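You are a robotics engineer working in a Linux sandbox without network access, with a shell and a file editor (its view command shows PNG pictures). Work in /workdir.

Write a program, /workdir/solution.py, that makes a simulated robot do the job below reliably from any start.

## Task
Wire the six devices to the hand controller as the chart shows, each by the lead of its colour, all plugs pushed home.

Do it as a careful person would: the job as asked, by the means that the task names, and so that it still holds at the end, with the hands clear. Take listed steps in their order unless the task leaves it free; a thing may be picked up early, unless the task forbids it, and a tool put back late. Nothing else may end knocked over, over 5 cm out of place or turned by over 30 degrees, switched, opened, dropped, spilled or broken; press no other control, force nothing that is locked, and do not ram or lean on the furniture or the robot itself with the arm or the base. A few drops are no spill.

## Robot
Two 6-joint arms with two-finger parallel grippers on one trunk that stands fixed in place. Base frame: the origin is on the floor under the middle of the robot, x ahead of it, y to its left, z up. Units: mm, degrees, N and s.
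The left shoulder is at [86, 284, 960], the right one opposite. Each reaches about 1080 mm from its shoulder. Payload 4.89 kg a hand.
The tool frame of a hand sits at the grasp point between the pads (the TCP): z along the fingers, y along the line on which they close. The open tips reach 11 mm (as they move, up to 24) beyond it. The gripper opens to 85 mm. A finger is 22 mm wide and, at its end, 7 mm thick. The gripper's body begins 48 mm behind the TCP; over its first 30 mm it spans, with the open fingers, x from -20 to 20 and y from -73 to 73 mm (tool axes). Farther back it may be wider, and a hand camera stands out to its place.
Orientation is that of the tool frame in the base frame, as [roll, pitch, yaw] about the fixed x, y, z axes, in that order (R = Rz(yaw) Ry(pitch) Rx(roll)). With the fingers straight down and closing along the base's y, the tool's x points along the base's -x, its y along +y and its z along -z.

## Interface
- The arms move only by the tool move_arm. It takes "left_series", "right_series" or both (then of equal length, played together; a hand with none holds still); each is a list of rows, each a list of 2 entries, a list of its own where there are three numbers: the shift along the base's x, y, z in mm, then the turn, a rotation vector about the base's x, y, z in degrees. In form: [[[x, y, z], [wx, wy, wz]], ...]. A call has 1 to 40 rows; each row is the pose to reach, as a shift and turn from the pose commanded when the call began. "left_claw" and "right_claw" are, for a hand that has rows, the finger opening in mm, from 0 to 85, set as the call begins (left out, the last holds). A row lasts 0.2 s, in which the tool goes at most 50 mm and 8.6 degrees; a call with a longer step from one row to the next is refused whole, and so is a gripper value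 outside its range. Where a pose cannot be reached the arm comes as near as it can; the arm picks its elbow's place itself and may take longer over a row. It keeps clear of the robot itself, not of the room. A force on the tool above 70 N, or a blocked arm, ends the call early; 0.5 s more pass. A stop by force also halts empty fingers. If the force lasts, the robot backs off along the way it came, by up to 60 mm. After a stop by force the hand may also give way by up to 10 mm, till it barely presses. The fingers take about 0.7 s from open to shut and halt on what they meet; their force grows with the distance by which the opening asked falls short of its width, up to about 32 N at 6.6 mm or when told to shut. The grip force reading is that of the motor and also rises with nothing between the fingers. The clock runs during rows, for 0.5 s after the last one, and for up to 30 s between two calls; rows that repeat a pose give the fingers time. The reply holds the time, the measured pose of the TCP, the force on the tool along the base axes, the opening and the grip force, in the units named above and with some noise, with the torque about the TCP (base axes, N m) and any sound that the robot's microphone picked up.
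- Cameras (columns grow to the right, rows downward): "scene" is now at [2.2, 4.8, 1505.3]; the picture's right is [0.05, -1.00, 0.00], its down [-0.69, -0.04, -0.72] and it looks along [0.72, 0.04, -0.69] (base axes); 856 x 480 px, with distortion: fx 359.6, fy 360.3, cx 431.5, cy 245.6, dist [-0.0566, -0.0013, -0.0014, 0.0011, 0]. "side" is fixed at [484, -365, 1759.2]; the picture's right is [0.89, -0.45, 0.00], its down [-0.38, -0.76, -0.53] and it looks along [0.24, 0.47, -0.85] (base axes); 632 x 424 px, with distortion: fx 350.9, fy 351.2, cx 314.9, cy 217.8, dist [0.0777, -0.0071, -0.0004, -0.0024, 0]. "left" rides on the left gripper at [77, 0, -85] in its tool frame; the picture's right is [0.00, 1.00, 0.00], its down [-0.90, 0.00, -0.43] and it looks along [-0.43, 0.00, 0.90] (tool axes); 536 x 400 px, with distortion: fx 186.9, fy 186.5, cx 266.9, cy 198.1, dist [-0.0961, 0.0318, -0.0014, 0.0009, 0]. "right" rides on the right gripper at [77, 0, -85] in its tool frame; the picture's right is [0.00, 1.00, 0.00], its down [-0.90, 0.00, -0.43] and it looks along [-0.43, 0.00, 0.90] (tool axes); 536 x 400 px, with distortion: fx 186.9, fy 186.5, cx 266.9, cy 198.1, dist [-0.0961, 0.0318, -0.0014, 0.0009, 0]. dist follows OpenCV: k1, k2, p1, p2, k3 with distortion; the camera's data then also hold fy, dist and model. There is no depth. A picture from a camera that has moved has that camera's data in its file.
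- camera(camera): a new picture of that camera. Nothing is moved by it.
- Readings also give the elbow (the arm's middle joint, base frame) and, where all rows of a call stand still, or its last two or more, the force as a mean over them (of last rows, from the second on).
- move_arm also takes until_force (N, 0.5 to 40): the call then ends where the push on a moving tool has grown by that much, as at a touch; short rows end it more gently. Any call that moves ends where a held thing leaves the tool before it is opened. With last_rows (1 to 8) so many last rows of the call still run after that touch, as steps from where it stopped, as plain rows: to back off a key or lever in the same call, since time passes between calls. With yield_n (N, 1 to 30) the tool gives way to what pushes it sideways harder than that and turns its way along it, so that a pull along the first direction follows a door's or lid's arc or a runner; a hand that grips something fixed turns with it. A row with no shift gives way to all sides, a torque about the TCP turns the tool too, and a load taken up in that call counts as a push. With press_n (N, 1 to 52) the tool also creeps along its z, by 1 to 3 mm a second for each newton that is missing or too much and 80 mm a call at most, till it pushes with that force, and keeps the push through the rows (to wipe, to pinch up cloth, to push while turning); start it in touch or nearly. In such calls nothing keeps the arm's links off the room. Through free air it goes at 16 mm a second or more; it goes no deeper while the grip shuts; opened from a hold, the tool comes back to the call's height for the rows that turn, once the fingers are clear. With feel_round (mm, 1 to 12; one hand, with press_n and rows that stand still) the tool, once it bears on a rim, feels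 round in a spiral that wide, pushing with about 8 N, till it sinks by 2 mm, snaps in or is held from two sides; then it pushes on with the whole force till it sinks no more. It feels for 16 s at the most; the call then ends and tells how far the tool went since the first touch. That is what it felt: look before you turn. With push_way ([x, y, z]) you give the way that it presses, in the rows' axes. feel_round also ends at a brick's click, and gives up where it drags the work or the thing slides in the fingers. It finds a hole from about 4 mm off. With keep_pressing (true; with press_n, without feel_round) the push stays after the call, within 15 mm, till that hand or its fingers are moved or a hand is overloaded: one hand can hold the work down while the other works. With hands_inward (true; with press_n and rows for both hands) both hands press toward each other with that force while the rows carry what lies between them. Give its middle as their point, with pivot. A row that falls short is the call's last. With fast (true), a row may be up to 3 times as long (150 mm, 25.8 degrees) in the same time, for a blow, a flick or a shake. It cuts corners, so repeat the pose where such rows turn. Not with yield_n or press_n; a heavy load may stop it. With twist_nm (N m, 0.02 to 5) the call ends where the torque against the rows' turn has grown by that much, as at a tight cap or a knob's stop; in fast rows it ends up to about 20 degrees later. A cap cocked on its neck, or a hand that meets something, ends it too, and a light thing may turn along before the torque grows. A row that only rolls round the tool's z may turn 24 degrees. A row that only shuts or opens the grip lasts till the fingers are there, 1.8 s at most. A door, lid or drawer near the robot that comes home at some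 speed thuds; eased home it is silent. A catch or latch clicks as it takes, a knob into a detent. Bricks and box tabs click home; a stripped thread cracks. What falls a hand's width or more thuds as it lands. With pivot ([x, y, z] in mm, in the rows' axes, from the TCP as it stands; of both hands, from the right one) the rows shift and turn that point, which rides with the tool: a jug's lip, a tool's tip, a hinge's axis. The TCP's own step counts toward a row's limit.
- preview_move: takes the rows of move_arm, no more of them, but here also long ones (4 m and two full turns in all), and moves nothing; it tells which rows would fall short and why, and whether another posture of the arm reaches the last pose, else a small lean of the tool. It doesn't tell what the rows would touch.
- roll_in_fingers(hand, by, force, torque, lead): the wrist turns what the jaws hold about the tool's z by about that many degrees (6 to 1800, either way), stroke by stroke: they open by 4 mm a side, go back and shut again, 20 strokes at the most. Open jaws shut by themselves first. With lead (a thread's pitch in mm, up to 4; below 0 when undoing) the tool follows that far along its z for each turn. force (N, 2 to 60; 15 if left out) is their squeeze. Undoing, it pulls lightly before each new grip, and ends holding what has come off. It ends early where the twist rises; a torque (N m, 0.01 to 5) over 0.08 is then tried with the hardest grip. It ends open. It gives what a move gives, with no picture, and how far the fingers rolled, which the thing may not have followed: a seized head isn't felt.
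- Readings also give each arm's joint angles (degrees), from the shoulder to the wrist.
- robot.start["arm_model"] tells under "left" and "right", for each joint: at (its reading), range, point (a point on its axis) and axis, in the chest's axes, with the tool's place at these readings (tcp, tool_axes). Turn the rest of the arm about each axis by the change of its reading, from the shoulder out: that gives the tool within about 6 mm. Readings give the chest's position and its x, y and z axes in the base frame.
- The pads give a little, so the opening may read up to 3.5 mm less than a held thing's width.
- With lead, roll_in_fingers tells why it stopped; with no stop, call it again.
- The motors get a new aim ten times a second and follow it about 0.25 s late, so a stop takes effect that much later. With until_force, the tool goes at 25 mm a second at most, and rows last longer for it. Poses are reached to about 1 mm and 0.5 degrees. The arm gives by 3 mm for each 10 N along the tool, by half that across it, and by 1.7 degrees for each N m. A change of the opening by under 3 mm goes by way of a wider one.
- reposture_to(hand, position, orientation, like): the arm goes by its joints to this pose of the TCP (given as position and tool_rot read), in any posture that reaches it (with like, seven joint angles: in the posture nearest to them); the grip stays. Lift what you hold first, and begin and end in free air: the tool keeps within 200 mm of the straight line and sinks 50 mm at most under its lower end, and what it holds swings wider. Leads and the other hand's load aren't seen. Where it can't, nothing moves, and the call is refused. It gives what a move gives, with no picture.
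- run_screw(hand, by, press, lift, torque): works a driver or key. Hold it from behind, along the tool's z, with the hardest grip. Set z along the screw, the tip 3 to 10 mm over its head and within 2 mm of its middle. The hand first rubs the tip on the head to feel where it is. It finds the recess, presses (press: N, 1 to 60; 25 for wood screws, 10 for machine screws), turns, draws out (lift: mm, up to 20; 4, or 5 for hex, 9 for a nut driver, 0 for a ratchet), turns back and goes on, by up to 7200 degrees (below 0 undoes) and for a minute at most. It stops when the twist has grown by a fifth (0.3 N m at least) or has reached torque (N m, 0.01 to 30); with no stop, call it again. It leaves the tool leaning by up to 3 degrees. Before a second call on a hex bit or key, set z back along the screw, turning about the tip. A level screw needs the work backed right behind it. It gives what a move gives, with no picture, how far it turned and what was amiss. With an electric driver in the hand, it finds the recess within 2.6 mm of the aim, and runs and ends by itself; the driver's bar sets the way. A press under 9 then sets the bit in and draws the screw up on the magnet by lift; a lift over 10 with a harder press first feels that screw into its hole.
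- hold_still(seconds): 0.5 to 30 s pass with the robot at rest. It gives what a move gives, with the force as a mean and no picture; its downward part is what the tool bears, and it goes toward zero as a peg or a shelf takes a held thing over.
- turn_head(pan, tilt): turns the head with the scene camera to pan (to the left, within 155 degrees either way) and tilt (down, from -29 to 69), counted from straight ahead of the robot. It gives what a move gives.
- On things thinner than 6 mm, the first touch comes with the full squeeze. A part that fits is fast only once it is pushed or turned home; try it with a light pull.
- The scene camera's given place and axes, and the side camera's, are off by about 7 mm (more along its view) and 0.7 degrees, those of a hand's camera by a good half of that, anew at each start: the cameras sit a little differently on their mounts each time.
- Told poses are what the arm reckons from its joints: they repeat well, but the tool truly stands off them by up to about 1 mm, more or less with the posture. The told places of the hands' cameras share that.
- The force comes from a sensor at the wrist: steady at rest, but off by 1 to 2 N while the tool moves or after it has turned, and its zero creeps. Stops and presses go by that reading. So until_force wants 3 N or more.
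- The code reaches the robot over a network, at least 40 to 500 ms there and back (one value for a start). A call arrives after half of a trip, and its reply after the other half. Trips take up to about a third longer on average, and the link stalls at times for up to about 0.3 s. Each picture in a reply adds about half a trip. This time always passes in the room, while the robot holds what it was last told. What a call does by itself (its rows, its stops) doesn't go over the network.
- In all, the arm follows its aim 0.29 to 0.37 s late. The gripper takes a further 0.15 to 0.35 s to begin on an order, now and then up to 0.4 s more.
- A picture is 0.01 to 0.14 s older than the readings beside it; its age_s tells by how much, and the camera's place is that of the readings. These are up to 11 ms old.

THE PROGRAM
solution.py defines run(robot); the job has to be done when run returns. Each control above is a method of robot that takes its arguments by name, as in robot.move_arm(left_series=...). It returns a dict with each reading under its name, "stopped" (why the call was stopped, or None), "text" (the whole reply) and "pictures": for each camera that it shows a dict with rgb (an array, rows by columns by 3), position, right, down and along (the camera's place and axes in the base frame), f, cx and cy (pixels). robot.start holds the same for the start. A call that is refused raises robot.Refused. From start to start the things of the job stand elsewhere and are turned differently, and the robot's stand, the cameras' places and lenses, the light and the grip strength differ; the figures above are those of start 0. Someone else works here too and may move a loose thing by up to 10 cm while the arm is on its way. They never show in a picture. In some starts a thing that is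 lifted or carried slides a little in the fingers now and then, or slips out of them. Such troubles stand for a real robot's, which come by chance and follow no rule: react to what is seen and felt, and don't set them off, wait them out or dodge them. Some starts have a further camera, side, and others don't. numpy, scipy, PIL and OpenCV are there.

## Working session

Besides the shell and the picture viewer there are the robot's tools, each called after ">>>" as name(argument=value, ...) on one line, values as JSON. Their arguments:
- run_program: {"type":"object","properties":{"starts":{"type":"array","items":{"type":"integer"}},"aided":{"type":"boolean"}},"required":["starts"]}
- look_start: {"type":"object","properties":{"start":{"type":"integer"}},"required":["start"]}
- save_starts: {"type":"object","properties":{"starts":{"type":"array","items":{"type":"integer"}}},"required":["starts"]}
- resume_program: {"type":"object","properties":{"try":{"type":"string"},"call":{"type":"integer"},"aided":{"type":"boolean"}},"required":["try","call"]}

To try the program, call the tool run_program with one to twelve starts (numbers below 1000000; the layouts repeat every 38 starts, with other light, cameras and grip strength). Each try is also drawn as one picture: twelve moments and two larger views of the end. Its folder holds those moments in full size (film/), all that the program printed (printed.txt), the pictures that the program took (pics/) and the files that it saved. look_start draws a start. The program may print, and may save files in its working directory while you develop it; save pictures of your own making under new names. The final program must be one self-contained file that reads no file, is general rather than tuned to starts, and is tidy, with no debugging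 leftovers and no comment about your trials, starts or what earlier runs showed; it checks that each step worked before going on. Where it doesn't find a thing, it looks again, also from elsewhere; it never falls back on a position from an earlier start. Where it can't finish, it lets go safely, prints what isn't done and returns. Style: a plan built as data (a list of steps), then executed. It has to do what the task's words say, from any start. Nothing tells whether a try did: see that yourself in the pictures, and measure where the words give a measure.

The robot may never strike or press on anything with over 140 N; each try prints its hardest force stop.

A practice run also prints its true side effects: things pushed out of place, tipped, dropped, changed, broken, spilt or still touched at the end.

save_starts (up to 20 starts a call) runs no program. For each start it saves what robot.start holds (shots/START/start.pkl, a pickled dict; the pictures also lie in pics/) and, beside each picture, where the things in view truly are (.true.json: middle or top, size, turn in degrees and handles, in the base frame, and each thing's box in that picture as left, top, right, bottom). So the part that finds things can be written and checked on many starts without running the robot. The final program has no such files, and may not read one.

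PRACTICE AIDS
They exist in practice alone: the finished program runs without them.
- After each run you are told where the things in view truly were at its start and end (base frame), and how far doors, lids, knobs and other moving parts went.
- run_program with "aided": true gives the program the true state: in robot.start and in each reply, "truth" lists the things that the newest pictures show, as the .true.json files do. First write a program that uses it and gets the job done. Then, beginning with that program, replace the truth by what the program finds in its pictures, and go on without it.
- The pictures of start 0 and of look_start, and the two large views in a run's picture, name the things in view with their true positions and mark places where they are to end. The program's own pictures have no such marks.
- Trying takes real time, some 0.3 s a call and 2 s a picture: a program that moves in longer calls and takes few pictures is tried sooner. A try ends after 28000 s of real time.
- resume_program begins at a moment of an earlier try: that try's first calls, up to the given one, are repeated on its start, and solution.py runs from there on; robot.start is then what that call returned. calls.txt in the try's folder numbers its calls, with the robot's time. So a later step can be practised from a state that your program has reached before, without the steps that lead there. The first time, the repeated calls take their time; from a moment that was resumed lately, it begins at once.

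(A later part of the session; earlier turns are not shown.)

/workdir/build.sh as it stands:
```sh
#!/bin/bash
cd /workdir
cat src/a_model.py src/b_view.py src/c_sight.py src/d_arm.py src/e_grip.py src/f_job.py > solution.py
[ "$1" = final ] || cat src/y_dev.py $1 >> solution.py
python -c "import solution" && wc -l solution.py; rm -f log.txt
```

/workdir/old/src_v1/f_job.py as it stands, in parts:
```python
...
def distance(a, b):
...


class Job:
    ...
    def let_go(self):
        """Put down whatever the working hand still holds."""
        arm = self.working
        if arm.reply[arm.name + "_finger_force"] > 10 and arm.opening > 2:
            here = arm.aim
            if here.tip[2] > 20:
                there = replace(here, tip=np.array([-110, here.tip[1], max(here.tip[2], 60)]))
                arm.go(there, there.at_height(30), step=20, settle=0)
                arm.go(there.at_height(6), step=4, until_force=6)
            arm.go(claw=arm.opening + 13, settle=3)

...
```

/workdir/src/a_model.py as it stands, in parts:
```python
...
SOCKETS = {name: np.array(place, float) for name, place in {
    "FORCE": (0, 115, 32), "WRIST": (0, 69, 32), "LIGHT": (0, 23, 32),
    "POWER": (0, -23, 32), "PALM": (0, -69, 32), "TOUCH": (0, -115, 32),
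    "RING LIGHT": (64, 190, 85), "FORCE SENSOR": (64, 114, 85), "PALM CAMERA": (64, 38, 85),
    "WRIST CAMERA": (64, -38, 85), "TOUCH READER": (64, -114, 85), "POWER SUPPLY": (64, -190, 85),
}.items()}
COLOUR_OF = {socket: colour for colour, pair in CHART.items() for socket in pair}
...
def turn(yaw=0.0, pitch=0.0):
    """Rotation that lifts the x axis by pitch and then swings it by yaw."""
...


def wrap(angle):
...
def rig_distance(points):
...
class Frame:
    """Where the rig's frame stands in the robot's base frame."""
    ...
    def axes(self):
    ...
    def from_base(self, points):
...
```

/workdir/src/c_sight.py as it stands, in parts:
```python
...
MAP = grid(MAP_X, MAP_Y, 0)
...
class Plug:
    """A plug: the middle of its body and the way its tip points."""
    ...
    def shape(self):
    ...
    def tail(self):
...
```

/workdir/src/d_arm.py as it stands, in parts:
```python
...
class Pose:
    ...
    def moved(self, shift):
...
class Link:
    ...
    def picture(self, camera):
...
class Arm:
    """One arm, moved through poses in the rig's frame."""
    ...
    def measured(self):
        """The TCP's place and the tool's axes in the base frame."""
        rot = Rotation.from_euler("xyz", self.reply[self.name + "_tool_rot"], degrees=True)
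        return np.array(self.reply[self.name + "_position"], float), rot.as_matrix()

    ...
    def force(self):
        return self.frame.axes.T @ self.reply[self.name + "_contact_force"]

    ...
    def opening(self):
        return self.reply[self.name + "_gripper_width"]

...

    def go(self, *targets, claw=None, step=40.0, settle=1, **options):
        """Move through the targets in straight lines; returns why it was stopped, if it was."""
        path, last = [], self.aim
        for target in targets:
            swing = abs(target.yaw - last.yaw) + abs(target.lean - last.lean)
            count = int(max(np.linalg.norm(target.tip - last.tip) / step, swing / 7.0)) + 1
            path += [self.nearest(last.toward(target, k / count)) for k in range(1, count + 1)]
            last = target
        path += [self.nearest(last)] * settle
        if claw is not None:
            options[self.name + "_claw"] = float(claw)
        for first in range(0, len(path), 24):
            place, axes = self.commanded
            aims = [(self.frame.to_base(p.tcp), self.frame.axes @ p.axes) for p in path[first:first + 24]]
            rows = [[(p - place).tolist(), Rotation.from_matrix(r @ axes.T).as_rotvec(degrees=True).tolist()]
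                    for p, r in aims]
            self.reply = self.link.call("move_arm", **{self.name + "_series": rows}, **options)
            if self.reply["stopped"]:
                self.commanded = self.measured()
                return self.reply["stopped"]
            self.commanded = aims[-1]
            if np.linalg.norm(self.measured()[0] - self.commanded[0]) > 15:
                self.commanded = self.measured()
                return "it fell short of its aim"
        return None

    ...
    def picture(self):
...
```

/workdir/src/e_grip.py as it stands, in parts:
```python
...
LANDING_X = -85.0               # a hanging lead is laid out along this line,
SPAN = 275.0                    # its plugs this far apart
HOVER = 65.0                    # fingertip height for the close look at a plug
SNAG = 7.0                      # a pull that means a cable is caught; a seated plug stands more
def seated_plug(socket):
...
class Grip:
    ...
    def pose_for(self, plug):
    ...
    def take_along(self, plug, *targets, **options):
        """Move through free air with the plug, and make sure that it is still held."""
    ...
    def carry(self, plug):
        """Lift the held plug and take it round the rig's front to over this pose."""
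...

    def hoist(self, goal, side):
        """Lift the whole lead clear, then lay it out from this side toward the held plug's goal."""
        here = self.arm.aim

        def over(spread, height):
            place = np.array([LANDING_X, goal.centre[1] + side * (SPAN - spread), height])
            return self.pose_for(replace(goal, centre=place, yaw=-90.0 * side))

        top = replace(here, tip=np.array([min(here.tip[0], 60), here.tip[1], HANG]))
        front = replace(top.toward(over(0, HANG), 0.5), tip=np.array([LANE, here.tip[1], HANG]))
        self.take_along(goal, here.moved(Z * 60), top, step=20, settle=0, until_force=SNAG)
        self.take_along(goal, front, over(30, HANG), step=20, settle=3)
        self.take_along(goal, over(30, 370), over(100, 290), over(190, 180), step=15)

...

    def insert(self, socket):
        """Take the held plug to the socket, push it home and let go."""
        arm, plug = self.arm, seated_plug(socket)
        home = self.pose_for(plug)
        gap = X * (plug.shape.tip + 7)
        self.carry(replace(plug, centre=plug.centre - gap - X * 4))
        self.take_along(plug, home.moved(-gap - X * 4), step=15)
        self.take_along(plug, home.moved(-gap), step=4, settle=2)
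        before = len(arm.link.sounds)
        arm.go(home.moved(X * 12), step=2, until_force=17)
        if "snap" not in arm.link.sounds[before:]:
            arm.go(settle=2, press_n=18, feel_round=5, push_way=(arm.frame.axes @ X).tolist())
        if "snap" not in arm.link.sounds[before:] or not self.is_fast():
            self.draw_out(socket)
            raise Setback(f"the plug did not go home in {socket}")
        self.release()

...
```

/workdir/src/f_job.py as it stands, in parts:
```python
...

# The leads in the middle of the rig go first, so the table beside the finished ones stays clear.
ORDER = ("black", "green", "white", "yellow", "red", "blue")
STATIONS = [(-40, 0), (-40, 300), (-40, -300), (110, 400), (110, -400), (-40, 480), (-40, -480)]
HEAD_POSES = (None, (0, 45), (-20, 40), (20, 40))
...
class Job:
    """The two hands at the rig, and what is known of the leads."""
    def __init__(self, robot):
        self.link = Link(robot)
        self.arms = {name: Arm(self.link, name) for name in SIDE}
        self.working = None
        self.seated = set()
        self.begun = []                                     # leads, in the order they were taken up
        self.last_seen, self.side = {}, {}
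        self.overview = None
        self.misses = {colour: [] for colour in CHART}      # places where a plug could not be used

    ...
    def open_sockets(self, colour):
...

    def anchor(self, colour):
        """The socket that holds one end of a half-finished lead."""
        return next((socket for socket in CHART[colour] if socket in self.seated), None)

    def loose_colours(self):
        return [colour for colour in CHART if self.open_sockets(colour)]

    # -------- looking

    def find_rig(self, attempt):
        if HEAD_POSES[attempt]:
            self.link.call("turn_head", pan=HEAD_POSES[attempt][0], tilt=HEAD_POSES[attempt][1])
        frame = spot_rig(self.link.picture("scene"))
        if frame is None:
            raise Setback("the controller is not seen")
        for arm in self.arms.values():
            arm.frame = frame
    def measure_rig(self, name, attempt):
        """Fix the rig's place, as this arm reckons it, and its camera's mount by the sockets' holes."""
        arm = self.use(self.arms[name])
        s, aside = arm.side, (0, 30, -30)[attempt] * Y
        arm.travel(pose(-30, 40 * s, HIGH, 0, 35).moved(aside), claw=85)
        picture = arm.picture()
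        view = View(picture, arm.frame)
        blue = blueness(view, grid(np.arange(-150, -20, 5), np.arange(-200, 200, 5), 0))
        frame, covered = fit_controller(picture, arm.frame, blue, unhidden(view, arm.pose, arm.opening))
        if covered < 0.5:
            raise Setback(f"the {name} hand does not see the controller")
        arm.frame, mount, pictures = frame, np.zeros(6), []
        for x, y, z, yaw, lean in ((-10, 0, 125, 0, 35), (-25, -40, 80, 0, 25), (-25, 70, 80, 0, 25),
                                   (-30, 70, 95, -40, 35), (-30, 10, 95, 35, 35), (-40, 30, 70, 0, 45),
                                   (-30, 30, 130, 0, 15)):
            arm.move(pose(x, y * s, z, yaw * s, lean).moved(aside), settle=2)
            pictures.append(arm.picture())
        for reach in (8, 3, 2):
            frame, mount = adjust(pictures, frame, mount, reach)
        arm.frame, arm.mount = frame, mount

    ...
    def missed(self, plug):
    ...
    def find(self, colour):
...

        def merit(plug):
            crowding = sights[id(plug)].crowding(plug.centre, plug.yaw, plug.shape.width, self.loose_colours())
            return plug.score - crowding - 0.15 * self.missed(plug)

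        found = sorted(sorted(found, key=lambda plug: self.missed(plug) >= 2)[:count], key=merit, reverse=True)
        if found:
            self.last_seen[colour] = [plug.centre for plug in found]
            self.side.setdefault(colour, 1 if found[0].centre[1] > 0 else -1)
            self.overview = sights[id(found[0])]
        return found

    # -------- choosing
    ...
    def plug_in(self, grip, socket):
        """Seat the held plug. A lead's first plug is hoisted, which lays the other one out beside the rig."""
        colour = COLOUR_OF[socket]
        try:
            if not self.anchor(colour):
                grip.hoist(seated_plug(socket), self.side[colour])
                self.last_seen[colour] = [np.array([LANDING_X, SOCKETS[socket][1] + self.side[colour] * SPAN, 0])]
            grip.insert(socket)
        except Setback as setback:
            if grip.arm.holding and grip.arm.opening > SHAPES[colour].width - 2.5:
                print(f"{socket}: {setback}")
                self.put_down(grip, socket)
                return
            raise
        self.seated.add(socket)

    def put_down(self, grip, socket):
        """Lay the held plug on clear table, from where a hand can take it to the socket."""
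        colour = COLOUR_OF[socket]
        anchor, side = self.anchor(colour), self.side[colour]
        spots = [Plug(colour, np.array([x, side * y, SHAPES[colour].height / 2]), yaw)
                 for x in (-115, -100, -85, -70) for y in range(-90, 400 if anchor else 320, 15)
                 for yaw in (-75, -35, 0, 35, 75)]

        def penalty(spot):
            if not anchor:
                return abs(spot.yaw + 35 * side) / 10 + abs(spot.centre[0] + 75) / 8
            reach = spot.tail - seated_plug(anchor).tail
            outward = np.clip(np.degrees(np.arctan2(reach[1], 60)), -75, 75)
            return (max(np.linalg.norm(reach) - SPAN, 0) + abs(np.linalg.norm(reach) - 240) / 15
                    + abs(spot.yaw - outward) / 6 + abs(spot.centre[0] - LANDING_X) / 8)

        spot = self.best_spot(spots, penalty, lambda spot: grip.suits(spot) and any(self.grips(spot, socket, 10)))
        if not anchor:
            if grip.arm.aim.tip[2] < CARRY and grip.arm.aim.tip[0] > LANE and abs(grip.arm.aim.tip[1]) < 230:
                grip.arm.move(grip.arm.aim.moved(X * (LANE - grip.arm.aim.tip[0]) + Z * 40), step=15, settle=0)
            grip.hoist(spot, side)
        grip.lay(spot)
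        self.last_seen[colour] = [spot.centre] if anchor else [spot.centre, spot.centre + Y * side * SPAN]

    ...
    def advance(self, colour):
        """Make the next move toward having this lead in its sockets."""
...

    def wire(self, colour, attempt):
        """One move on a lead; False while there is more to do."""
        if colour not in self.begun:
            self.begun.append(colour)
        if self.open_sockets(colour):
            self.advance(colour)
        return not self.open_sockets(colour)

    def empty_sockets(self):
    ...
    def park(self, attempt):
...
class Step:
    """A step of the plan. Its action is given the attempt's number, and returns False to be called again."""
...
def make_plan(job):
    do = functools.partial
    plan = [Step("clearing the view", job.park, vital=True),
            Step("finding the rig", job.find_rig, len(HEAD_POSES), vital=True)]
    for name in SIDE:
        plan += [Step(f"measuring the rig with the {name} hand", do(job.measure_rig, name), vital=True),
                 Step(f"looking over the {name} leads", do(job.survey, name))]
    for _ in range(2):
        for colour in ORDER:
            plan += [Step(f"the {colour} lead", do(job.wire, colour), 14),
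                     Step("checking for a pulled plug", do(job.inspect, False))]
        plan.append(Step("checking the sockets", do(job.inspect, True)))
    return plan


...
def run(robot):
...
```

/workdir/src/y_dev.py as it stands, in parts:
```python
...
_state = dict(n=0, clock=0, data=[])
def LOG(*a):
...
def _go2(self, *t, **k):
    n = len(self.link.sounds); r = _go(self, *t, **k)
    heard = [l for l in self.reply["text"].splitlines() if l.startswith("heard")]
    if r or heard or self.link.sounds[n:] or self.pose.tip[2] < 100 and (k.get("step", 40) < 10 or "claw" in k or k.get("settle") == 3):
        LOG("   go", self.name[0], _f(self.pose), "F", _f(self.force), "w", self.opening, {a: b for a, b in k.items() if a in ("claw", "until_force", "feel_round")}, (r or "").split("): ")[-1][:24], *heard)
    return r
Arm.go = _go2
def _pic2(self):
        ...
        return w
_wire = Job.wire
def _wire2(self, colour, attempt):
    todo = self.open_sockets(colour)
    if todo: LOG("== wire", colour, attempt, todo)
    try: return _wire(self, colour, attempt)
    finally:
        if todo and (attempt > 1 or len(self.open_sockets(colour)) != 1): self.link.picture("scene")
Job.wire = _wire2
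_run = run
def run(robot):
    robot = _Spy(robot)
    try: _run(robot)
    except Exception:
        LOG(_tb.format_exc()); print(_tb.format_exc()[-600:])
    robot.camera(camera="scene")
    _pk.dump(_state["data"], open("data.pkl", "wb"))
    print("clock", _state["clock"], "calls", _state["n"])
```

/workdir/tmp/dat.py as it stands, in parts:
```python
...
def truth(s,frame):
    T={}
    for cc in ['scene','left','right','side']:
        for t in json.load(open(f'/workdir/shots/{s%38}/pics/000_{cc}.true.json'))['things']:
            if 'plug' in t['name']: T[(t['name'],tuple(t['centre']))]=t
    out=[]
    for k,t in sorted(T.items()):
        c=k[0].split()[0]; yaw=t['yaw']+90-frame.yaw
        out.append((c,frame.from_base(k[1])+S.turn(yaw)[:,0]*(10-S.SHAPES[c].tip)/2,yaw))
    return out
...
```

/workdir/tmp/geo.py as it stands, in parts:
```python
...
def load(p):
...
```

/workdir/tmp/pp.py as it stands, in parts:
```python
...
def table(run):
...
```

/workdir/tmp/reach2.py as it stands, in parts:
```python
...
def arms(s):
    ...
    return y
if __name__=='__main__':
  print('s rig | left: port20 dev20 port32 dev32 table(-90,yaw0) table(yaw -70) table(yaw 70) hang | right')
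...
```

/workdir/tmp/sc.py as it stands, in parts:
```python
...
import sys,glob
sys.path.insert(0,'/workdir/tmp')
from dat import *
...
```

```bash
cd /workdir && cp -r src old/src_v2 && python - <<'EOF'
import re
def sub(path, a, b):
    s=open(path).read(); assert s.count(a)==1,(path,a,s.count(a)); open(path,'w').write(s.replace(a,b))
D,E,F,YD='src/d_arm.py','src/e_grip.py','src/f_job.py','src/y_dev.py'
sub(D,'def go(self, *targets, claw=None, step=40.0, settle=1, **options):','def go(self, *targets, claw=None, step=40.0, settle=1, slack=15.0, **options):')
sub(D,'''            if np.linalg.norm(self.measured()[0] - self.commanded[0]) > 15:
                self.commanded = self.measured()
                return "it fell short of its aim"
''','''            short = np.linalg.norm(self.measured()[0] - self.commanded[0])
            if short > 15:
                self.commanded = self.measured()
            if short > slack:
                return "it fell short of its aim"
''')
sub(E,'''SPAN = 275.0                    # its plugs this far apart
''','''SPAN, WIDE_SPAN = 275.0, 330.0  # its plugs this far apart
''')
sub(E,'''    def hoist(self, goal, side):
        """Lift the whole lead clear, then lay it out from this side toward the held plug's goal."""
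        here = self.arm.aim

        def over(spread, height):
            place = np.array([LANDING_X, goal.centre[1] + side * (SPAN - spread), height])
''','''    def hoist(self, goal, landing):
        """Lift the whole lead clear, then lay it out from the landing toward the held plug's goal."""
        here, side = self.arm.aim, np.sign(landing[1] - goal.centre[1])

        def over(spread, height):
            place = landing + (0, -side * spread, height)
''')
sub(E,'top, step=20, settle=0, until_force=SNAG)','top, step=20, settle=0, slack=80, until_force=SNAG)')
sub(E,'''    def insert(self, socket):
        """Take the held plug to the socket, push it home and let go."""
        arm, plug = self.arm, seated_plug(socket)
        home = self.pose_for(plug)
        gap = X * (plug.shape.tip + 7)
        self.carry(replace(plug, centre=plug.centre - gap - X * 4))
        self.take_along(plug, home.moved(-gap - X * 4), step=15)
''','''    def insert(self, socket, swerve=0.0):
        """Take the held plug to the socket, push it home and let go.

        With swerve it comes down that far to the left, and so sweeps aside a cable in the way.
        """
        arm, plug = self.arm, seated_plug(socket)
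        home = self.pose_for(plug)
        gap = X * (plug.shape.tip + 7)
        self.carry(replace(plug, centre=plug.centre - gap + (-4, swerve, 0)))
        self.take_along(plug, home.moved((-4, swerve, 15) - gap), home.moved(-gap - X * 4), step=15)
''')
sub(F,'''# The leads in the middle of the rig go first, so the table beside the finished ones stays clear.
ORDER = ("black", "green", "white", "yellow", "red", "blue")
''','''# A port is filled before a device's cable comes to hang over it.
ORDER = ("TOUCH", "TOUCH READER", "FORCE", "FORCE SENSOR", "LIGHT", "RING LIGHT",
         "POWER", "POWER SUPPLY", "WRIST", "PALM", "PALM CAMERA", "WRIST CAMERA")
SWERVES = (0, 0, 25, -25)
''')
sub(F,'''        self.begun = []                                     # leads, in the order they were taken up
''','''        self.failures = dict.fromkeys(SOCKETS, 0)
''')
sub(F,'''    # -------- looking
''','''    def landing(self, plug):
        """Where the other plug is to come down when this one goes to its place: past the finished leads."""
        side, y = self.side[plug.colour], plug.centre[1]
        span = max((side * (SOCKETS[socket][1] - y) + 70 for socket in self.seated), default=0)
        return np.array([LANDING_X, y + side * np.clip(span, SPAN, WIDE_SPAN), 0])

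    # -------- looking
''')
sub(F,'''        def merit(plug):
            crowding = sights[id(plug)].crowding(plug.centre, plug.yaw, plug.shape.width, self.loose_colours())
            return plug.score - crowding - 0.15 * self.missed(plug)

        found = sorted(sorted(found, key=lambda plug: self.missed(plug) >= 2)[:count], key=merit, reverse=True)
        if found:
            self.last_seen[colour] = [plug.centre for plug in found]
            self.side.setdefault(colour, 1 if found[0].centre[1] > 0 else -1)
            self.overview = sights[id(found[0])]
        return found
''','''        found = sorted(found, key=lambda plug: self.missed(plug) >= 2)[:count]
        if not found:
            return []
        self.last_seen[colour] = [plug.centre for plug in found]
        side = self.side.setdefault(colour, 1 if found[0].centre[1] > 0 else -1)

        def merit(plug):
            """A lead lies out best from the plug from which it curls toward its own side of the table."""
            curl = sum(other.centre - plug.centre for other in found) @ turn(plug.yaw)[:, 1] * side
            crowding = sights[id(plug)].crowding(plug.centre, plug.yaw, plug.shape.width, self.loose_colours())
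            return plug.score + 0.2 * (curl > 0) - crowding - 0.25 * self.missed(plug)

        found.sort(key=merit, reverse=True)
        self.overview = sights[id(found[0])]
        return found
''')
sub(F,'''                grip.hoist(seated_plug(socket), self.side[colour])
                self.last_seen[colour] = [np.array([LANDING_X, SOCKETS[socket][1] + self.side[colour] * SPAN, 0])]
            grip.insert(socket)
        except Setback as setback:
''','''                self.last_seen[colour] = [self.landing(seated_plug(socket))]
                grip.hoist(seated_plug(socket), *self.last_seen[colour])
            grip.insert(socket, SWERVES[self.failures[socket] % len(SWERVES)])
        except Setback as setback:
            self.failures[socket] += 1
''')
sub(F,'grip.hoist(spot, side)','grip.hoist(spot, self.landing(spot))')
sub(F,'[spot.centre, spot.centre + Y * side * SPAN]','[spot.centre, self.landing(spot)]')
sub(F,'''    def wire(self, colour, attempt):
        """One move on a lead; False while there is more to do."""
        if colour not in self.begun:
            self.begun.append(colour)
        if self.open_sockets(colour):
            self.advance(colour)
        return not self.open_sockets(colour)
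''','''    def fill(self, socket, attempt):
        """One move toward having a plug in this socket; False while there is more to do."""
        if socket not in self.seated:
            self.advance(COLOUR_OF[socket])
        return socket in self.seated
''')
sub(F,'''        for colour in ORDER:
            plan += [Step(f"the {colour} lead", do(job.wire, colour), 14),
''','''        for socket in ORDER:
            plan += [Step(f"the {COLOUR_OF[socket]} lead to {socket}", do(job.fill, socket), 10),
''')
sub(YD,'''_wire = Job.wire
def _wire2(self, colour, attempt):
    todo = self.open_sockets(colour)
    if todo: LOG("== wire", colour, attempt, todo)
    try: return _wire(self, colour, attempt)
    finally:
        if todo and (attempt > 1 or len(self.open_sockets(colour)) != 1): self.link.picture("scene")
Job.wire = _wire2
''','''_fill = Job.fill
class _Cap(Exception): pass
_CAP = [1500]
def _fill2(self, socket, attempt):
    todo = socket not in self.seated
    if todo and _state["clock"] > _CAP[0]:
        print("CAP; open:", [s for s in SOCKETS if s not in self.seated]); self.park(0); raise _Cap
    if todo: LOG("== fill", socket, attempt)
    try: return _fill(self, socket, attempt)
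    finally:
        if todo and (attempt > 0 or socket not in self.seated): LOG("scene"); self.link.picture("scene")
Job.fill = _fill2
_print = print
_printed = []
def print(*a, **k):
    if "file" in k: return _print(*a, **k)
    LOG("PRINT", *a); _printed.append(1)
    if len(_printed) < 5 or not ":" in str(a[0]) or "Not done" in str(a[0]): _print(*a)
''')
sub(YD,'''    try: _run(robot)
''','''    try: _run(robot)
    except _Cap: pass
''')
sub(YD,'''(r or "").split("): ")[-1][:24], *heard)
''','''(r or "").split("): ")[-1][:24], *heard)
    if r and "short" in r: LOG(self.reply["text"])
''')
EOF
./build.sh
```

```text
1281 solution.py
```

>>> run_program(starts=[0,2,8,34,3,5], aided=true)

```text
start 0: the program ran to its end; ended at 93 s after 55 calls; force stops 0; side effects: none; picture: runs/013_start0/film.png
truly, at the start (base frame, mm): yellow lead middle [804.0, -214.0, 743.0]; yellow plug middle [898.0, -218.0, 746.0], turned -105.0 degrees; yellow plug middle [935.0, -263.0, 746.0], turned -98.0 degrees; blue lead middle [829.0, 420.0, 743.0]; blue plug middle [919.0, 423.0, 747.0], turned -76.0 degrees; blue plug middle [964.0, 469.0, 747.0], turned -76.0 degrees; white lead middle [823.0, 657.0, 742.0]; white plug middle [901.0, 615.0, 745.0], turned -105.0 degrees; white plug middle [963.0, 634.0, 745.0], turned -105.0 degrees; black lead middle [807.0, -159.0, 743.0]; black plug middle [883.0, -120.0, 745.0], turned -76.0 degrees; black plug middle [948.0, -135.0, 745.0], turned -80.0 degrees; green lead middle [670.0, 521.0, 742.0]; green plug middle [760.0, 511.0, 746.0], turned -84.0 degrees; green plug middle [811.0, 550.0, 746.0], turned -84.0 degrees; red lead middle [656.0, -311.0, 742.0]
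truly, at the end (base frame, mm): yellow lead middle [804.0, -214.0, 743.0]; yellow plug middle [898.0, -218.0, 746.0], turned -105.0 degrees; yellow plug middle [935.0, -263.0, 746.0], turned -98.0 degrees; blue lead middle [829.0, 420.0, 743.0]; blue plug middle [919.0, 423.0, 747.0], turned -76.0 degrees; blue plug middle [964.0, 469.0, 747.0], turned -76.0 degrees; white lead middle [823.0, 657.0, 742.0]; white plug middle [901.0, 615.0, 745.0], turned -105.0 degrees; white plug middle [963.0, 634.0, 745.0], turned -105.0 degrees; black lead middle [807.0, -159.0, 743.0]; black plug middle [883.0, -120.0, 745.0], turned -76.0 degrees; black plug middle [948.0, -135.0, 745.0], turned -80.0 degrees; green lead middle [670.0, 521.0, 742.0]; green plug middle [760.0, 511.0, 746.0], turned -84.0 degrees; green plug middle [811.0, 550.0, 746.0], turned -84.0 degrees; red lead middle [656.0, -311.0, 742.0]
vance
    plugs = self.find(colour)
  File "solution.py", line 1209, in w
    try: r = fn(*a, **k)
             ~~^^^^^^^^^
  File "solution.py", line 943, in find
    found.sort(key=merit, reverse=True)
    ~~~~~~~~~~^^^^^^^^^^^^^^^^^^^^^^^^^
  File "solution.py", line 939, in merit
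    curl = sum(other.centre - plug.centre for other in found) @ turn(plug.yaw)[:, 1] * side
           ~~~~~~~~~~~~~~~~~~~~~~~~~~~~~~~~~~~~~~~~~~~~~~~~~~~^~~~~~~~~~~~~~~~~~~~~~
ValueError: matmul: Input operand 0 does not have enough dimensions (has 0, gufunc core with signature (n?,k),(k,m?)->(n?,m?) requires 1)

clock 91.2 calls 55

start 2: the program ran to its end; ended at 84 s after 55 calls; force stops 0; side effects: none; picture: runs/013_start2/film.png
truly, at the start (base frame, mm): yellow lead middle [835.0, -452.0, 743.0]; yellow plug middle [914.0, -410.0, 746.0], turned -77.0 degrees; yellow plug middle [977.0, -428.0, 746.0], turned -75.0 degrees; blue lead middle [673.0, 220.0, 742.0]; blue plug middle [763.0, 219.0, 747.0], turned -78.0 degrees; blue plug middle [810.0, 264.0, 747.0], turned -78.0 degrees; white lead middle [702.0, 397.0, 742.0]; white plug middle [782.0, 360.0, 745.0], turned -102.0 degrees; white plug middle [843.0, 382.0, 745.0], turned -102.0 degrees; black lead middle [803.0, -371.0, 742.0]; black plug middle [874.0, -318.0, 745.0], turned -67.0 degrees; black plug middle [938.0, -328.0, 745.0], turned -67.0 degrees; green lead middle [753.0, 324.0, 742.0]; green plug middle [842.0, 305.0, 746.0], turned -89.0 degrees; green plug middle [897.0, 340.0, 746.0], turned -89.0 degrees; red lead middle [798.0, -482.0, 743.0]
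truly, at the end (base frame, mm): yellow lead middle [835.0, -452.0, 743.0]; yellow plug middle [914.0, -410.0, 746.0], turned -77.0 degrees; yellow plug middle [977.0, -428.0, 746.0], turned -75.0 degrees; blue lead middle [673.0, 220.0, 742.0]; blue plug middle [763.0, 219.0, 747.0], turned -78.0 degrees; blue plug middle [810.0, 264.0, 747.0], turned -78.0 degrees; white lead middle [702.0, 397.0, 742.0]; white plug middle [782.0, 360.0, 745.0], turned -102.0 degrees; white plug middle [843.0, 382.0, 745.0], turned -102.0 degrees; black lead middle [803.0, -371.0, 742.0]; black plug middle [874.0, -318.0, 745.0], turned -67.0 degrees; black plug middle [938.0, -328.0, 745.0], turned -67.0 degrees; green lead middle [753.0, 324.0, 742.0]; green plug middle [842.0, 305.0, 746.0], turned -89.0 degrees; green plug middle [897.0, 340.0, 746.0], turned -89.0 degrees; red lead middle [798.0, -482.0, 743.0]
vance
    plugs = self.find(colour)
  File "solution.py", line 1209, in w
    try: r = fn(*a, **k)
             ~~^^^^^^^^^
  File "solution.py", line 943, in find
    found.sort(key=merit, reverse=True)
    ~~~~~~~~~~^^^^^^^^^^^^^^^^^^^^^^^^^
  File "solution.py", line 939, in merit
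    curl = sum(other.centre - plug.centre for other in found) @ turn(plug.yaw)[:, 1] * side
           ~~~~~~~~~~~~~~~~~~~~~~~~~~~~~~~~~~~~~~~~~~~~~~~~~~~^~~~~~~~~~~~~~~~~~~~~~
ValueError: matmul: Input operand 0 does not have enough dimensions (has 0, gufunc core with signature (n?,k),(k,m?)->(n?,m?) requires 1)

clock 83.4 calls 55

start 8: the program ran to its end; ended at 90 s after 55 calls; force stops 0; side effects: none; picture: runs/013_start8/film.png
truly, at the start (base frame, mm): yellow lead middle [663.0, -436.0, 744.0]; yellow plug middle [727.0, -371.0, 746.0], turned -58.0 degrees; yellow plug middle [796.0, -379.0, 746.0], turned -62.0 degrees; blue lead middle [650.0, 259.0, 742.0]; blue plug middle [735.0, 230.0, 747.0], turned -96.0 degrees; blue plug middle [793.0, 257.0, 747.0], turned -96.0 degrees; white lead middle [754.0, 533.0, 742.0]; white plug middle [818.0, 472.0, 745.0], turned -121.0 degrees; white plug middle [883.0, 473.0, 745.0], turned -121.0 degrees; black lead middle [841.0, -301.0, 742.0]; black plug middle [929.0, -300.0, 745.0], turned -103.0 degrees; black plug middle [975.0, -345.0, 745.0], turned -103.0 degrees; green lead middle [822.0, 434.0, 742.0]; green plug middle [885.0, 370.0, 746.0], turned -127.0 degrees; green plug middle [949.0, 364.0, 746.0], turned -127.0 degrees; red lead middle [689.0, -460.0, 744.0]
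truly, at the end (base frame, mm): yellow lead middle [663.0, -436.0, 744.0]; yellow plug middle [727.0, -371.0, 746.0], turned -58.0 degrees; yellow plug middle [796.0, -379.0, 746.0], turned -62.0 degrees; blue lead middle [650.0, 259.0, 742.0]; blue plug middle [735.0, 230.0, 747.0], turned -96.0 degrees; blue plug middle [793.0, 257.0, 747.0], turned -96.0 degrees; white lead middle [754.0, 533.0, 742.0]; white plug middle [818.0, 472.0, 745.0], turned -121.0 degrees; white plug middle [883.0, 473.0, 745.0], turned -121.0 degrees; black lead middle [841.0, -301.0, 742.0]; black plug middle [929.0, -300.0, 745.0], turned -103.0 degrees; black plug middle [975.0, -345.0, 745.0], turned -103.0 degrees; green lead middle [822.0, 434.0, 742.0]; green plug middle [885.0, 370.0, 746.0], turned -127.0 degrees; green plug middle [949.0, 364.0, 746.0], turned -127.0 degrees; red lead middle [689.0, -460.0, 744.0]
vance
    plugs = self.find(colour)
  File "solution.py", line 1209, in w
    try: r = fn(*a, **k)
             ~~^^^^^^^^^
  File "solution.py", line 943, in find
    found.sort(key=merit, reverse=True)
    ~~~~~~~~~~^^^^^^^^^^^^^^^^^^^^^^^^^
  File "solution.py", line 939, in merit
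    curl = sum(other.centre - plug.centre for other in found) @ turn(plug.yaw)[:, 1] * side
           ~~~~~~~~~~~~~~~~~~~~~~~~~~~~~~~~~~~~~~~~~~~~~~~~~~~^~~~~~~~~~~~~~~~~~~~~~
ValueError: matmul: Input operand 0 does not have enough dimensions (has 0, gufunc core with signature (n?,k),(k,m?)->(n?,m?) requires 1)

clock 88.4 calls 55

start 34: the program ran to its end; ended at 86 s after 55 calls; force stops 0; side effects: none; picture: runs/013_start34/film.png
truly, at the start (base frame, mm): yellow lead middle [679.0, -317.0, 742.0]; yellow plug middle [767.0, -298.0, 746.0], turned -91.0 degrees; yellow plug middle [822.0, -333.0, 746.0], turned -91.0 degrees; blue lead middle [680.0, 382.0, 743.0]; blue plug middle [757.0, 336.0, 747.0], turned -108.0 degrees; blue plug middle [820.0, 351.0, 747.0], turned -108.0 degrees; white lead middle [768.0, 506.0, 744.0]; white plug middle [857.0, 505.0, 746.0], turned -75.0 degrees; white plug middle [902.0, 552.0, 745.0], turned -81.0 degrees; black lead middle [631.0, -195.0, 742.0]; black plug middle [719.0, -195.0, 745.0], turned -103.0 degrees; black plug middle [765.0, -240.0, 745.0], turned -103.0 degrees; green lead middle [786.0, 482.0, 744.0]; green plug middle [851.0, 422.0, 746.0], turned -120.0 degrees; green plug middle [918.0, 423.0, 746.0], turned -115.0 degrees; red lead middle [682.0, -387.0, 742.0]
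truly, at the end (base frame, mm): yellow lead middle [679.0, -317.0, 742.0]; yellow plug middle [767.0, -298.0, 746.0], turned -91.0 degrees; yellow plug middle [822.0, -333.0, 746.0], turned -91.0 degrees; blue lead middle [680.0, 382.0, 743.0]; blue plug middle [757.0, 336.0, 747.0], turned -108.0 degrees; blue plug middle [820.0, 351.0, 747.0], turned -108.0 degrees; white lead middle [768.0, 506.0, 744.0]; white plug middle [857.0, 505.0, 746.0], turned -75.0 degrees; white plug middle [902.0, 552.0, 745.0], turned -81.0 degrees; black lead middle [631.0, -195.0, 742.0]; black plug middle [719.0, -195.0, 745.0], turned -103.0 degrees; black plug middle [765.0, -240.0, 745.0], turned -103.0 degrees; green lead middle [786.0, 482.0, 744.0]; green plug middle [851.0, 422.0, 746.0], turned -120.0 degrees; green plug middle [918.0, 423.0, 746.0], turned -115.0 degrees; red lead middle [682.0, -387.0, 742.0]
vance
    plugs = self.find(colour)
  File "solution.py", line 1209, in w
    try: r = fn(*a, **k)
             ~~^^^^^^^^^
  File "solution.py", line 943, in find
    found.sort(key=merit, reverse=True)
    ~~~~~~~~~~^^^^^^^^^^^^^^^^^^^^^^^^^
  File "solution.py", line 939, in merit
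    curl = sum(other.centre - plug.centre for other in found) @ turn(plug.yaw)[:, 1] * side
           ~~~~~~~~~~~~~~~~~~~~~~~~~~~~~~~~~~~~~~~~~~~~~~~~~~~^~~~~~~~~~~~~~~~~~~~~~
ValueError: matmul: Input operand 0 does not have enough dimensions (has 0, gufunc core with signature (n?,k),(k,m?)->(n?,m?) requires 1)

clock 84.7 calls 55

start 3: the program ran to its end; ended at 93 s after 55 calls; force stops 0; side effects: none; picture: runs/013_start3/film.png
truly, at the start (base frame, mm): yellow lead middle [861.0, -456.0, 743.0]; yellow plug middle [948.0, -423.0, 746.0], turned -96.0 degrees; yellow plug middle [999.0, -463.0, 746.0], turned -96.0 degrees; blue lead middle [720.0, 227.0, 743.0]; blue plug middle [809.0, 211.0, 747.0], turned -88.0 degrees; blue plug middle [862.0, 247.0, 747.0], turned -88.0 degrees; white lead middle [652.0, 327.0, 744.0]; white plug middle [741.0, 339.0, 746.0], turned -67.0 degrees; white plug middle [776.0, 394.0, 745.0], turned -73.0 degrees; black lead middle [651.0, -442.0, 742.0]; black plug middle [721.0, -389.0, 745.0], turned -66.0 degrees; black plug middle [785.0, -398.0, 745.0], turned -66.0 degrees; green lead middle [610.0, 340.0, 742.0]; green plug middle [671.0, 277.0, 747.0], turned -118.0 degrees; green plug middle [744.0, 277.0, 746.0], turned -118.0 degrees; red lead middle [801.0, -601.0, 742.0]
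truly, at the end (base frame, mm): yellow lead middle [861.0, -456.0, 743.0]; yellow plug middle [948.0, -423.0, 746.0], turned -96.0 degrees; yellow plug middle [999.0, -463.0, 746.0], turned -96.0 degrees; blue lead middle [720.0, 227.0, 743.0]; blue plug middle [809.0, 211.0, 747.0], turned -88.0 degrees; blue plug middle [862.0, 247.0, 747.0], turned -88.0 degrees; white lead middle [652.0, 327.0, 744.0]; white plug middle [741.0, 339.0, 746.0], turned -67.0 degrees; white plug middle [776.0, 394.0, 745.0], turned -73.0 degrees; black lead middle [651.0, -442.0, 742.0]; black plug middle [721.0, -389.0, 745.0], turned -66.0 degrees; black plug middle [785.0, -398.0, 745.0], turned -66.0 degrees; green lead middle [610.0, 340.0, 742.0]; green plug middle [671.0, 277.0, 747.0], turned -118.0 degrees; green plug middle [744.0, 277.0, 746.0], turned -118.0 degrees; red lead middle [801.0, -601.0, 742.0]
vance
    plugs = self.find(colour)
  File "solution.py", line 1209, in w
    try: r = fn(*a, **k)
             ~~^^^^^^^^^
  File "solution.py", line 943, in find
    found.sort(key=merit, reverse=True)
    ~~~~~~~~~~^^^^^^^^^^^^^^^^^^^^^^^^^
  File "solution.py", line 939, in merit
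    curl = sum(other.centre - plug.centre for other in found) @ turn(plug.yaw)[:, 1] * side
           ~~~~~~~~~~~~~~~~~~~~~~~~~~~~~~~~~~~~~~~~~~~~~~~~~~~^~~~~~~~~~~~~~~~~~~~~~
ValueError: matmul: Input operand 0 does not have enough dimensions (has 0, gufunc core with signature (n?,k),(k,m?)->(n?,m?) requires 1)

clock 91.5 calls 55

start 5: the program ran to its end; ended at 83 s after 55 calls; force stops 0; side effects: none; picture: runs/013_start5/film.png
truly, at the start (base frame, mm): yellow lead middle [876.0, -400.0, 744.0]; yellow plug middle [954.0, -361.0, 746.0], turned -68.0 degrees; yellow plug middle [1018.0, -372.0, 746.0], turned -68.0 degrees; blue lead middle [751.0, 345.0, 743.0]; blue plug middle [832.0, 304.0, 747.0], turned -104.0 degrees; blue plug middle [893.0, 324.0, 747.0], turned -104.0 degrees; white lead middle [771.0, 439.0, 744.0]; white plug middle [863.0, 426.0, 746.0], turned -84.0 degrees; white plug middle [906.0, 467.0, 745.0], turned -93.0 degrees; black lead middle [867.0, -368.0, 742.0]; black plug middle [929.0, -300.0, 745.0], turned -52.0 degrees; black plug middle [986.0, -297.0, 745.0], turned -52.0 degrees; green lead middle [752.0, 417.0, 744.0]; green plug middle [828.0, 370.0, 746.0], turned -107.0 degrees; green plug middle [894.0, 388.0, 746.0], turned -108.0 degrees; red lead middle [817.0, -472.0, 742.0]
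truly, at the end (base frame, mm): yellow lead middle [876.0, -400.0, 744.0]; yellow plug middle [954.0, -361.0, 746.0], turned -68.0 degrees; yellow plug middle [1018.0, -372.0, 746.0], turned -68.0 degrees; blue lead middle [751.0, 345.0, 743.0]; blue plug middle [832.0, 304.0, 747.0], turned -104.0 degrees; blue plug middle [893.0, 324.0, 747.0], turned -104.0 degrees; white lead middle [771.0, 439.0, 744.0]; white plug middle [863.0, 426.0, 746.0], turned -84.0 degrees; white plug middle [906.0, 467.0, 745.0], turned -93.0 degrees; black lead middle [867.0, -368.0, 742.0]; black plug middle [929.0, -300.0, 745.0], turned -52.0 degrees; black plug middle [986.0, -297.0, 745.0], turned -52.0 degrees; green lead middle [752.0, 417.0, 744.0]; green plug middle [828.0, 370.0, 746.0], turned -107.0 degrees; green plug middle [894.0, 388.0, 746.0], turned -108.0 degrees; red lead middle [817.0, -472.0, 742.0]
vance
    plugs = self.find(colour)
  File "solution.py", line 1209, in w
    try: r = fn(*a, **k)
             ~~^^^^^^^^^
  File "solution.py", line 943, in find
    found.sort(key=merit, reverse=True)
    ~~~~~~~~~~^^^^^^^^^^^^^^^^^^^^^^^^^
  File "solution.py", line 939, in merit
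    curl = sum(other.centre - plug.centre for other in found) @ turn(plug.yaw)[:, 1] * side
           ~~~~~~~~~~~~~~~~~~~~~~~~~~~~~~~~~~~~~~~~~~~~~~~~~~~^~~~~~~~~~~~~~~~~~~~~~
ValueError: matmul: Input operand 0 does not have enough dimensions (has 0, gufunc core with signature (n?,k),(k,m?)->(n?,m?) requires 1)

clock 82.4 calls 55
```

```bash
cd /workdir && python - <<'EOF'
def sub(path, a, b):
    s=open(path).read(); assert s.count(a)==1,(path,a,s.count(a)); open(path,'w').write(s.replace(a,b))
sub('src/f_job.py','found.sort(key=merit, reverse=True)','found = sorted(found, key=merit, reverse=True)')
EOF
cat > tmp/mock.py <<'EOF'
"""Offline fuzz of the program's logic: kinematic robot, plugs as poses, perception stubbed, random troubles."""
import sys,pickle,subprocess,types,io,contextlib,traceback
import numpy as np
sys.path.insert(0,'/workdir/tmp')
src=''.join(open(f'/workdir/src/{n}.py').read() for n in 'a_model b_view c_sight d_arm e_grip f_job'.split())
S=types.ModuleType('S'); sys.modules['S']=S; exec(compile(src,'/workdir/tmp/final.py','exec'),S.__dict__); open('/workdir/tmp/final.py','w').write(src)
from scipy.spatial.transform import Rotation as Ro
import json
RIGS=pickle.load(open('/workdir/tmp/rigs.pkl','rb'))
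def truth(s,frame):
    T={}
    for cc in ['scene','left','right','side']:
        try: L=json.load(open(f'/workdir/shots/{s%38}/pics/000_{cc}.true.json'))['things']
        except FileNotFoundError: continue
        for t in L:
            if 'plug' in t['name']: T[(t['name'],tuple(t['centre']))]=t
    out=[S.Plug(k[0].split()[0],frame.from_base(k[1]),S.wrap(t['yaw']+90-frame.yaw),.9) for k,t in T.items()]
    for c in S.CHART:
        for k in range(2-sum(p.colour==c for p in out)): out.append(S.Plug(c,np.array([20+50*k,-480+30*k,6.]),0,.9))
    return out
class Robot:
    class Refused(Exception): pass
    def __init__(s,n,trouble):
        s.rng=np.random.default_rng(n); s.t=trouble; s.start=pickle.load(open(f'/workdir/shots/{n%38}/start.pkl','rb')); s.r=dict(s.start)
        q=RIGS[n%38]; s.frame=S.Frame(np.array([q[0],q[1],740.]),q[2]); s.plugs=truth(n,s.frame); s.held={}; s.seat={}; s.calls=0
    def bad(s,k=1): return s.rng.random()<s.t*k
    def pose(s,h):
        a=S.Arm.__new__(S.Arm); a.frame=s.frame; a.name=h; a.reply=s.r; return a.pose
    def move_arm(s,**k):
        s.calls+=1; h='left' if 'left_series' in k else 'right'; rows=k[h+'_series']; assert 1<=len(rows)<=40
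        last=(np.zeros(3),Ro.identity())
        for p,w in rows:
            r=Ro.from_rotvec(w,degrees=True); assert np.isfinite(p).all()
            assert np.linalg.norm(p-last[0])<=50 and np.degrees((r*last[1].inv()).magnitude())<=8.6,(p,w,last); last=(np.array(p),r)
        assert 0<=k.get(h+'_claw',0)<=85
        if s.bad(.01): raise s.Refused('mock')
        R=s.r=dict(s.r); R['stopped']=None; R['text']=''; before=s.pose(h)
        if s.bad(.03): R['stopped']='force'; last=(np.array(rows[len(rows)//2][0]),Ro.from_rotvec(rows[len(rows)//2][1],degrees=True))
        R[h+'_position']=(R[h+'_position']+last[0]).tolist(); R[h+'_tool_rot']=(last[1]*Ro.from_euler('xyz',R[h+'_tool_rot'],degrees=True)).as_euler('xyz',degrees=True).tolist()
        R[h+'_contact_force']=[0,0,0]; P=s.pose(h); claw=k.get(h+'_claw')
        if claw==0 and h not in s.held:
            near=[i for i,p in enumerate(s.plugs) if np.linalg.norm(p.centre-before.tip)<12]
            if near and not s.bad(): s.held[h]=(near[0],s.plugs[near[0]].yaw-P.yaw); R[h+'_gripper_width']=s.plugs[near[0]].shape.width-.2
            elif near or s.bad(): R[h+'_gripper_width']=s.rng.choice([0,20.])
            else: R[h+'_gripper_width']=3.; s.held[h]=(min(range(12),key=lambda i:S.distance(s.plugs[i].centre,P.tip)),None)
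            R[h+'_finger_force']=30
        elif claw:
            if h in s.held and s.held[h][1] is not None and s.held[h][0] not in s.seat: s.fall(s.held[h][0])
            s.held.pop(h,None); R[h+'_gripper_width']=claw; R[h+'_finger_force']=0
        if h in s.held:
            i,dy=s.held[h]; p=s.plugs[i]
            if dy is None: s.plugs[i]=S.replace(p,centre=p.centre+(P.tip-before.tip)*(1,1,0)); return R
            p=s.plugs[i]=S.replace(p,centre=P.tip+(1,0,1),yaw=S.wrap(P.yaw+dy))
            for name,place in S.SOCKETS.items():
                d=p.centre-S.seated_plug(name).centre
                if abs(d[1])<8 and abs(d[2])<8 and -0.5<d[0]<25:
                    R[h+'_position']=(R[h+'_position']-s.frame.axes@(S.X*d[0])).tolist(); s.plugs[i]=S.replace(p,centre=p.centre-S.X*d[0])
                    if 'until_force' in k: R['stopped']='touch'
                    if i not in s.seat and not s.bad(2): s.seat[i]=name; R['text']='heard a snap'
                elif s.seat.get(i)==name:
                    if d[0]<-5: del s.seat[i]; R['text']='heard a pop'
                    elif d[0]<-1: R[h+'_contact_force']=(s.frame.axes@S.X*4).tolist()
            j=next(j for j,q in enumerate(s.plugs) if q.colour==p.colour and j!=i)
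            if j not in s.seat and P.tip[2]>440: s.plugs[j]=S.replace(s.plugs[j],centre=np.array([P.tip[0],P.tip[1],6.])+s.rng.normal(0,15+200*s.t,3)*(1,1,0),yaw=S.wrap(-P.yaw+s.rng.normal(0,20+400*s.t)))
            if i not in s.seat and s.bad(.2): s.held.pop(h); s.fall(i); R[h+'_gripper_width']=0
        if s.seat and s.bad(.02):
            i=s.rng.choice(list(s.seat))
            if i not in [v[0] for v in s.held.values()]: del s.seat[i]; s.fall(i); R['text']='heard a pop'
        return R
    def fall(s,i):
        p=s.plugs[i]; c=p.centre*(1,1,0)+(0,0,6)
        if S.rig_distance(c)<10: c[0]=-30
        s.plugs[i]=S.replace(p,centre=c)
    def camera(s,camera): return dict(s.r,text='',pictures={camera:s.start['pictures'][camera]})
    def turn_head(s,**k): return s.r
    def hold_still(s,**k): return dict(s.r,text='')
class FakeSight:
    def __init__(s,arm): s.R=arm.link.robot; s.at=arm.pose.tip
    def plugs(s,colour,around=None,radius=25):
        return [p for i,p in enumerate(s.R.plugs) if p.colour==colour and i not in s.R.seat and not s.R.bad() and S.distance(p.centre,s.at if around is None else around)<(260 if around is None else radius)]
    def crowding(s,*a,**k): return .3*s.R.bad(2)
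    def room(s,c): return np.full(S.MAP.shape[:2],30.)
    def cable(s,plug):
        for k in range(20): yield np.r_[plug.tail[:2],3.5]-6*k*S.turn(plug.yaw)[:,0],plug.yaw
    def __getattr__(s,n): return lambda *a,**k: 0.0
class FakePatch:
    def __init__(s,*a): pass
    def fit(s,p): return S.replace(p,score=.1)
S.Patch=FakePatch; S.Arm.look=lambda a:FakeSight(a)
def find_rig(job,attempt):
    for a in job.arms.values(): a.frame=job.link.robot.frame
S.Job.find_rig=find_rig; S.Job.measure_rig=lambda *a:None
cur=[None]
S.find_hole=lambda view,socket,reach: None if socket in cur[0].seat.values() else 1
import os
if os.path.exists('/workdir/tmp/mock_extra.py'): exec(open('/workdir/tmp/mock_extra.py').read())
if __name__=='__main__':
    t=float(sys.argv[1]); ok=0; N=range(int(sys.argv[2]),int(sys.argv[3]))
    for n in N:
        r=cur[0]=Robot(n,t); out=io.StringIO()
        try:
            with contextlib.redirect_stdout(out): S.run(r)
        except Exception: print(n,traceback.format_exc()[-900:]); continue
        L=out.getvalue().strip().split('\n'); good=len(r.seat)==12 and all(S.COLOUR_OF[v]==r.plugs[i].colour for i,v in r.seat.items()); ok+=good
        if not good or 'All' not in L[-1] or len(sys.argv)>4: print(n,good,r.calls,len(L),L[-2:] if len(sys.argv)<5 else L)
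    print('ok',ok,'of',len(N))
EOF
time python tmp/mock.py 0 0 6; time python tmp/mock.py 0.08 0 10
```

```text
ok 6 of 6
ok 10 of 10
real	0m5.967s
user	0m5.425s
sys	0m0.085s

real	0m15.170s
user	0m14.976s
sys	0m0.092s
```

```bash
cd /workdir && time python tmp/mock.py 0.2 0 20 | cut -c1-400; python tmp/mock.py 0 6 38; ./build.sh
```

```text
0 False 885 31 ['taking the hands away: the right hand was stopped: force', 'Not done, no plug in: PALM, PALM CAMERA']
1 False 1109 55 ['the red lead to POWER SUPPLY: the red plug is not where it was seen', 'Not done, no plug in: FORCE, POWER, FORCE SENSOR, POWER SUPPLY']
3 False 1029 54 ['checking the sockets: move_arm was refused: mock', 'Not done, no plug in: FORCE']
4 False 1413 69 ['the black lead to WRIST CAMERA: the right hand was stopped: force', 'Not done, no plug in: RING LIGHT, PALM CAMERA, WRIST CAMERA, POWER SUPPLY']
5 False 991 49 ['the blue lead to FORCE SENSOR: the grip on the blue plug reads 0.0 mm', 'Not done, no plug in: FORCE SENSOR']
6 False 799 39 ['the white lead to PALM CAMERA: the white plug is not where it was seen', 'Not done, no plug in: TOUCH READER']
9 False 817 36 ['the yellow lead to LIGHT: the grip on the yellow plug reads 20.0 mm', 'Not done, no plug in: LIGHT, TOUCH']
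11 False 691 33 ['RING LIGHT: the plug did not go home in RING LIGHT', 'Not done, no plug in: RING LIGHT']
13 False 1105 68 ['checking the sockets: the right hand was stopped: force', 'Not done, no plug in: LIGHT, RING LIGHT, TOUCH READER']
15 False 1083 46 ['WRIST CAMERA: the plug did not go home in WRIST CAMERA', 'Not done, no plug in: TOUCH']
16 False 1226 47 ['the white lead to PALM CAMERA: the white plug slipped out', 'Not done, no plug in: PALM CAMERA']
18 False 868 44 ['the red lead to POWER SUPPLY: the red plug slipped out', 'Not done, no plug in: POWER, POWER SUPPLY']
19 False 755 42 ['the black lead to WRIST CAMERA: no black plug that can be gripped is seen', 'Not done, no plug in: WRIST, WRIST CAMERA']
ok 7 of 20
ok 32 of 32
1281 solution.py
real	1m40.501s
user	1m35.757s
sys	0m0.152s
```

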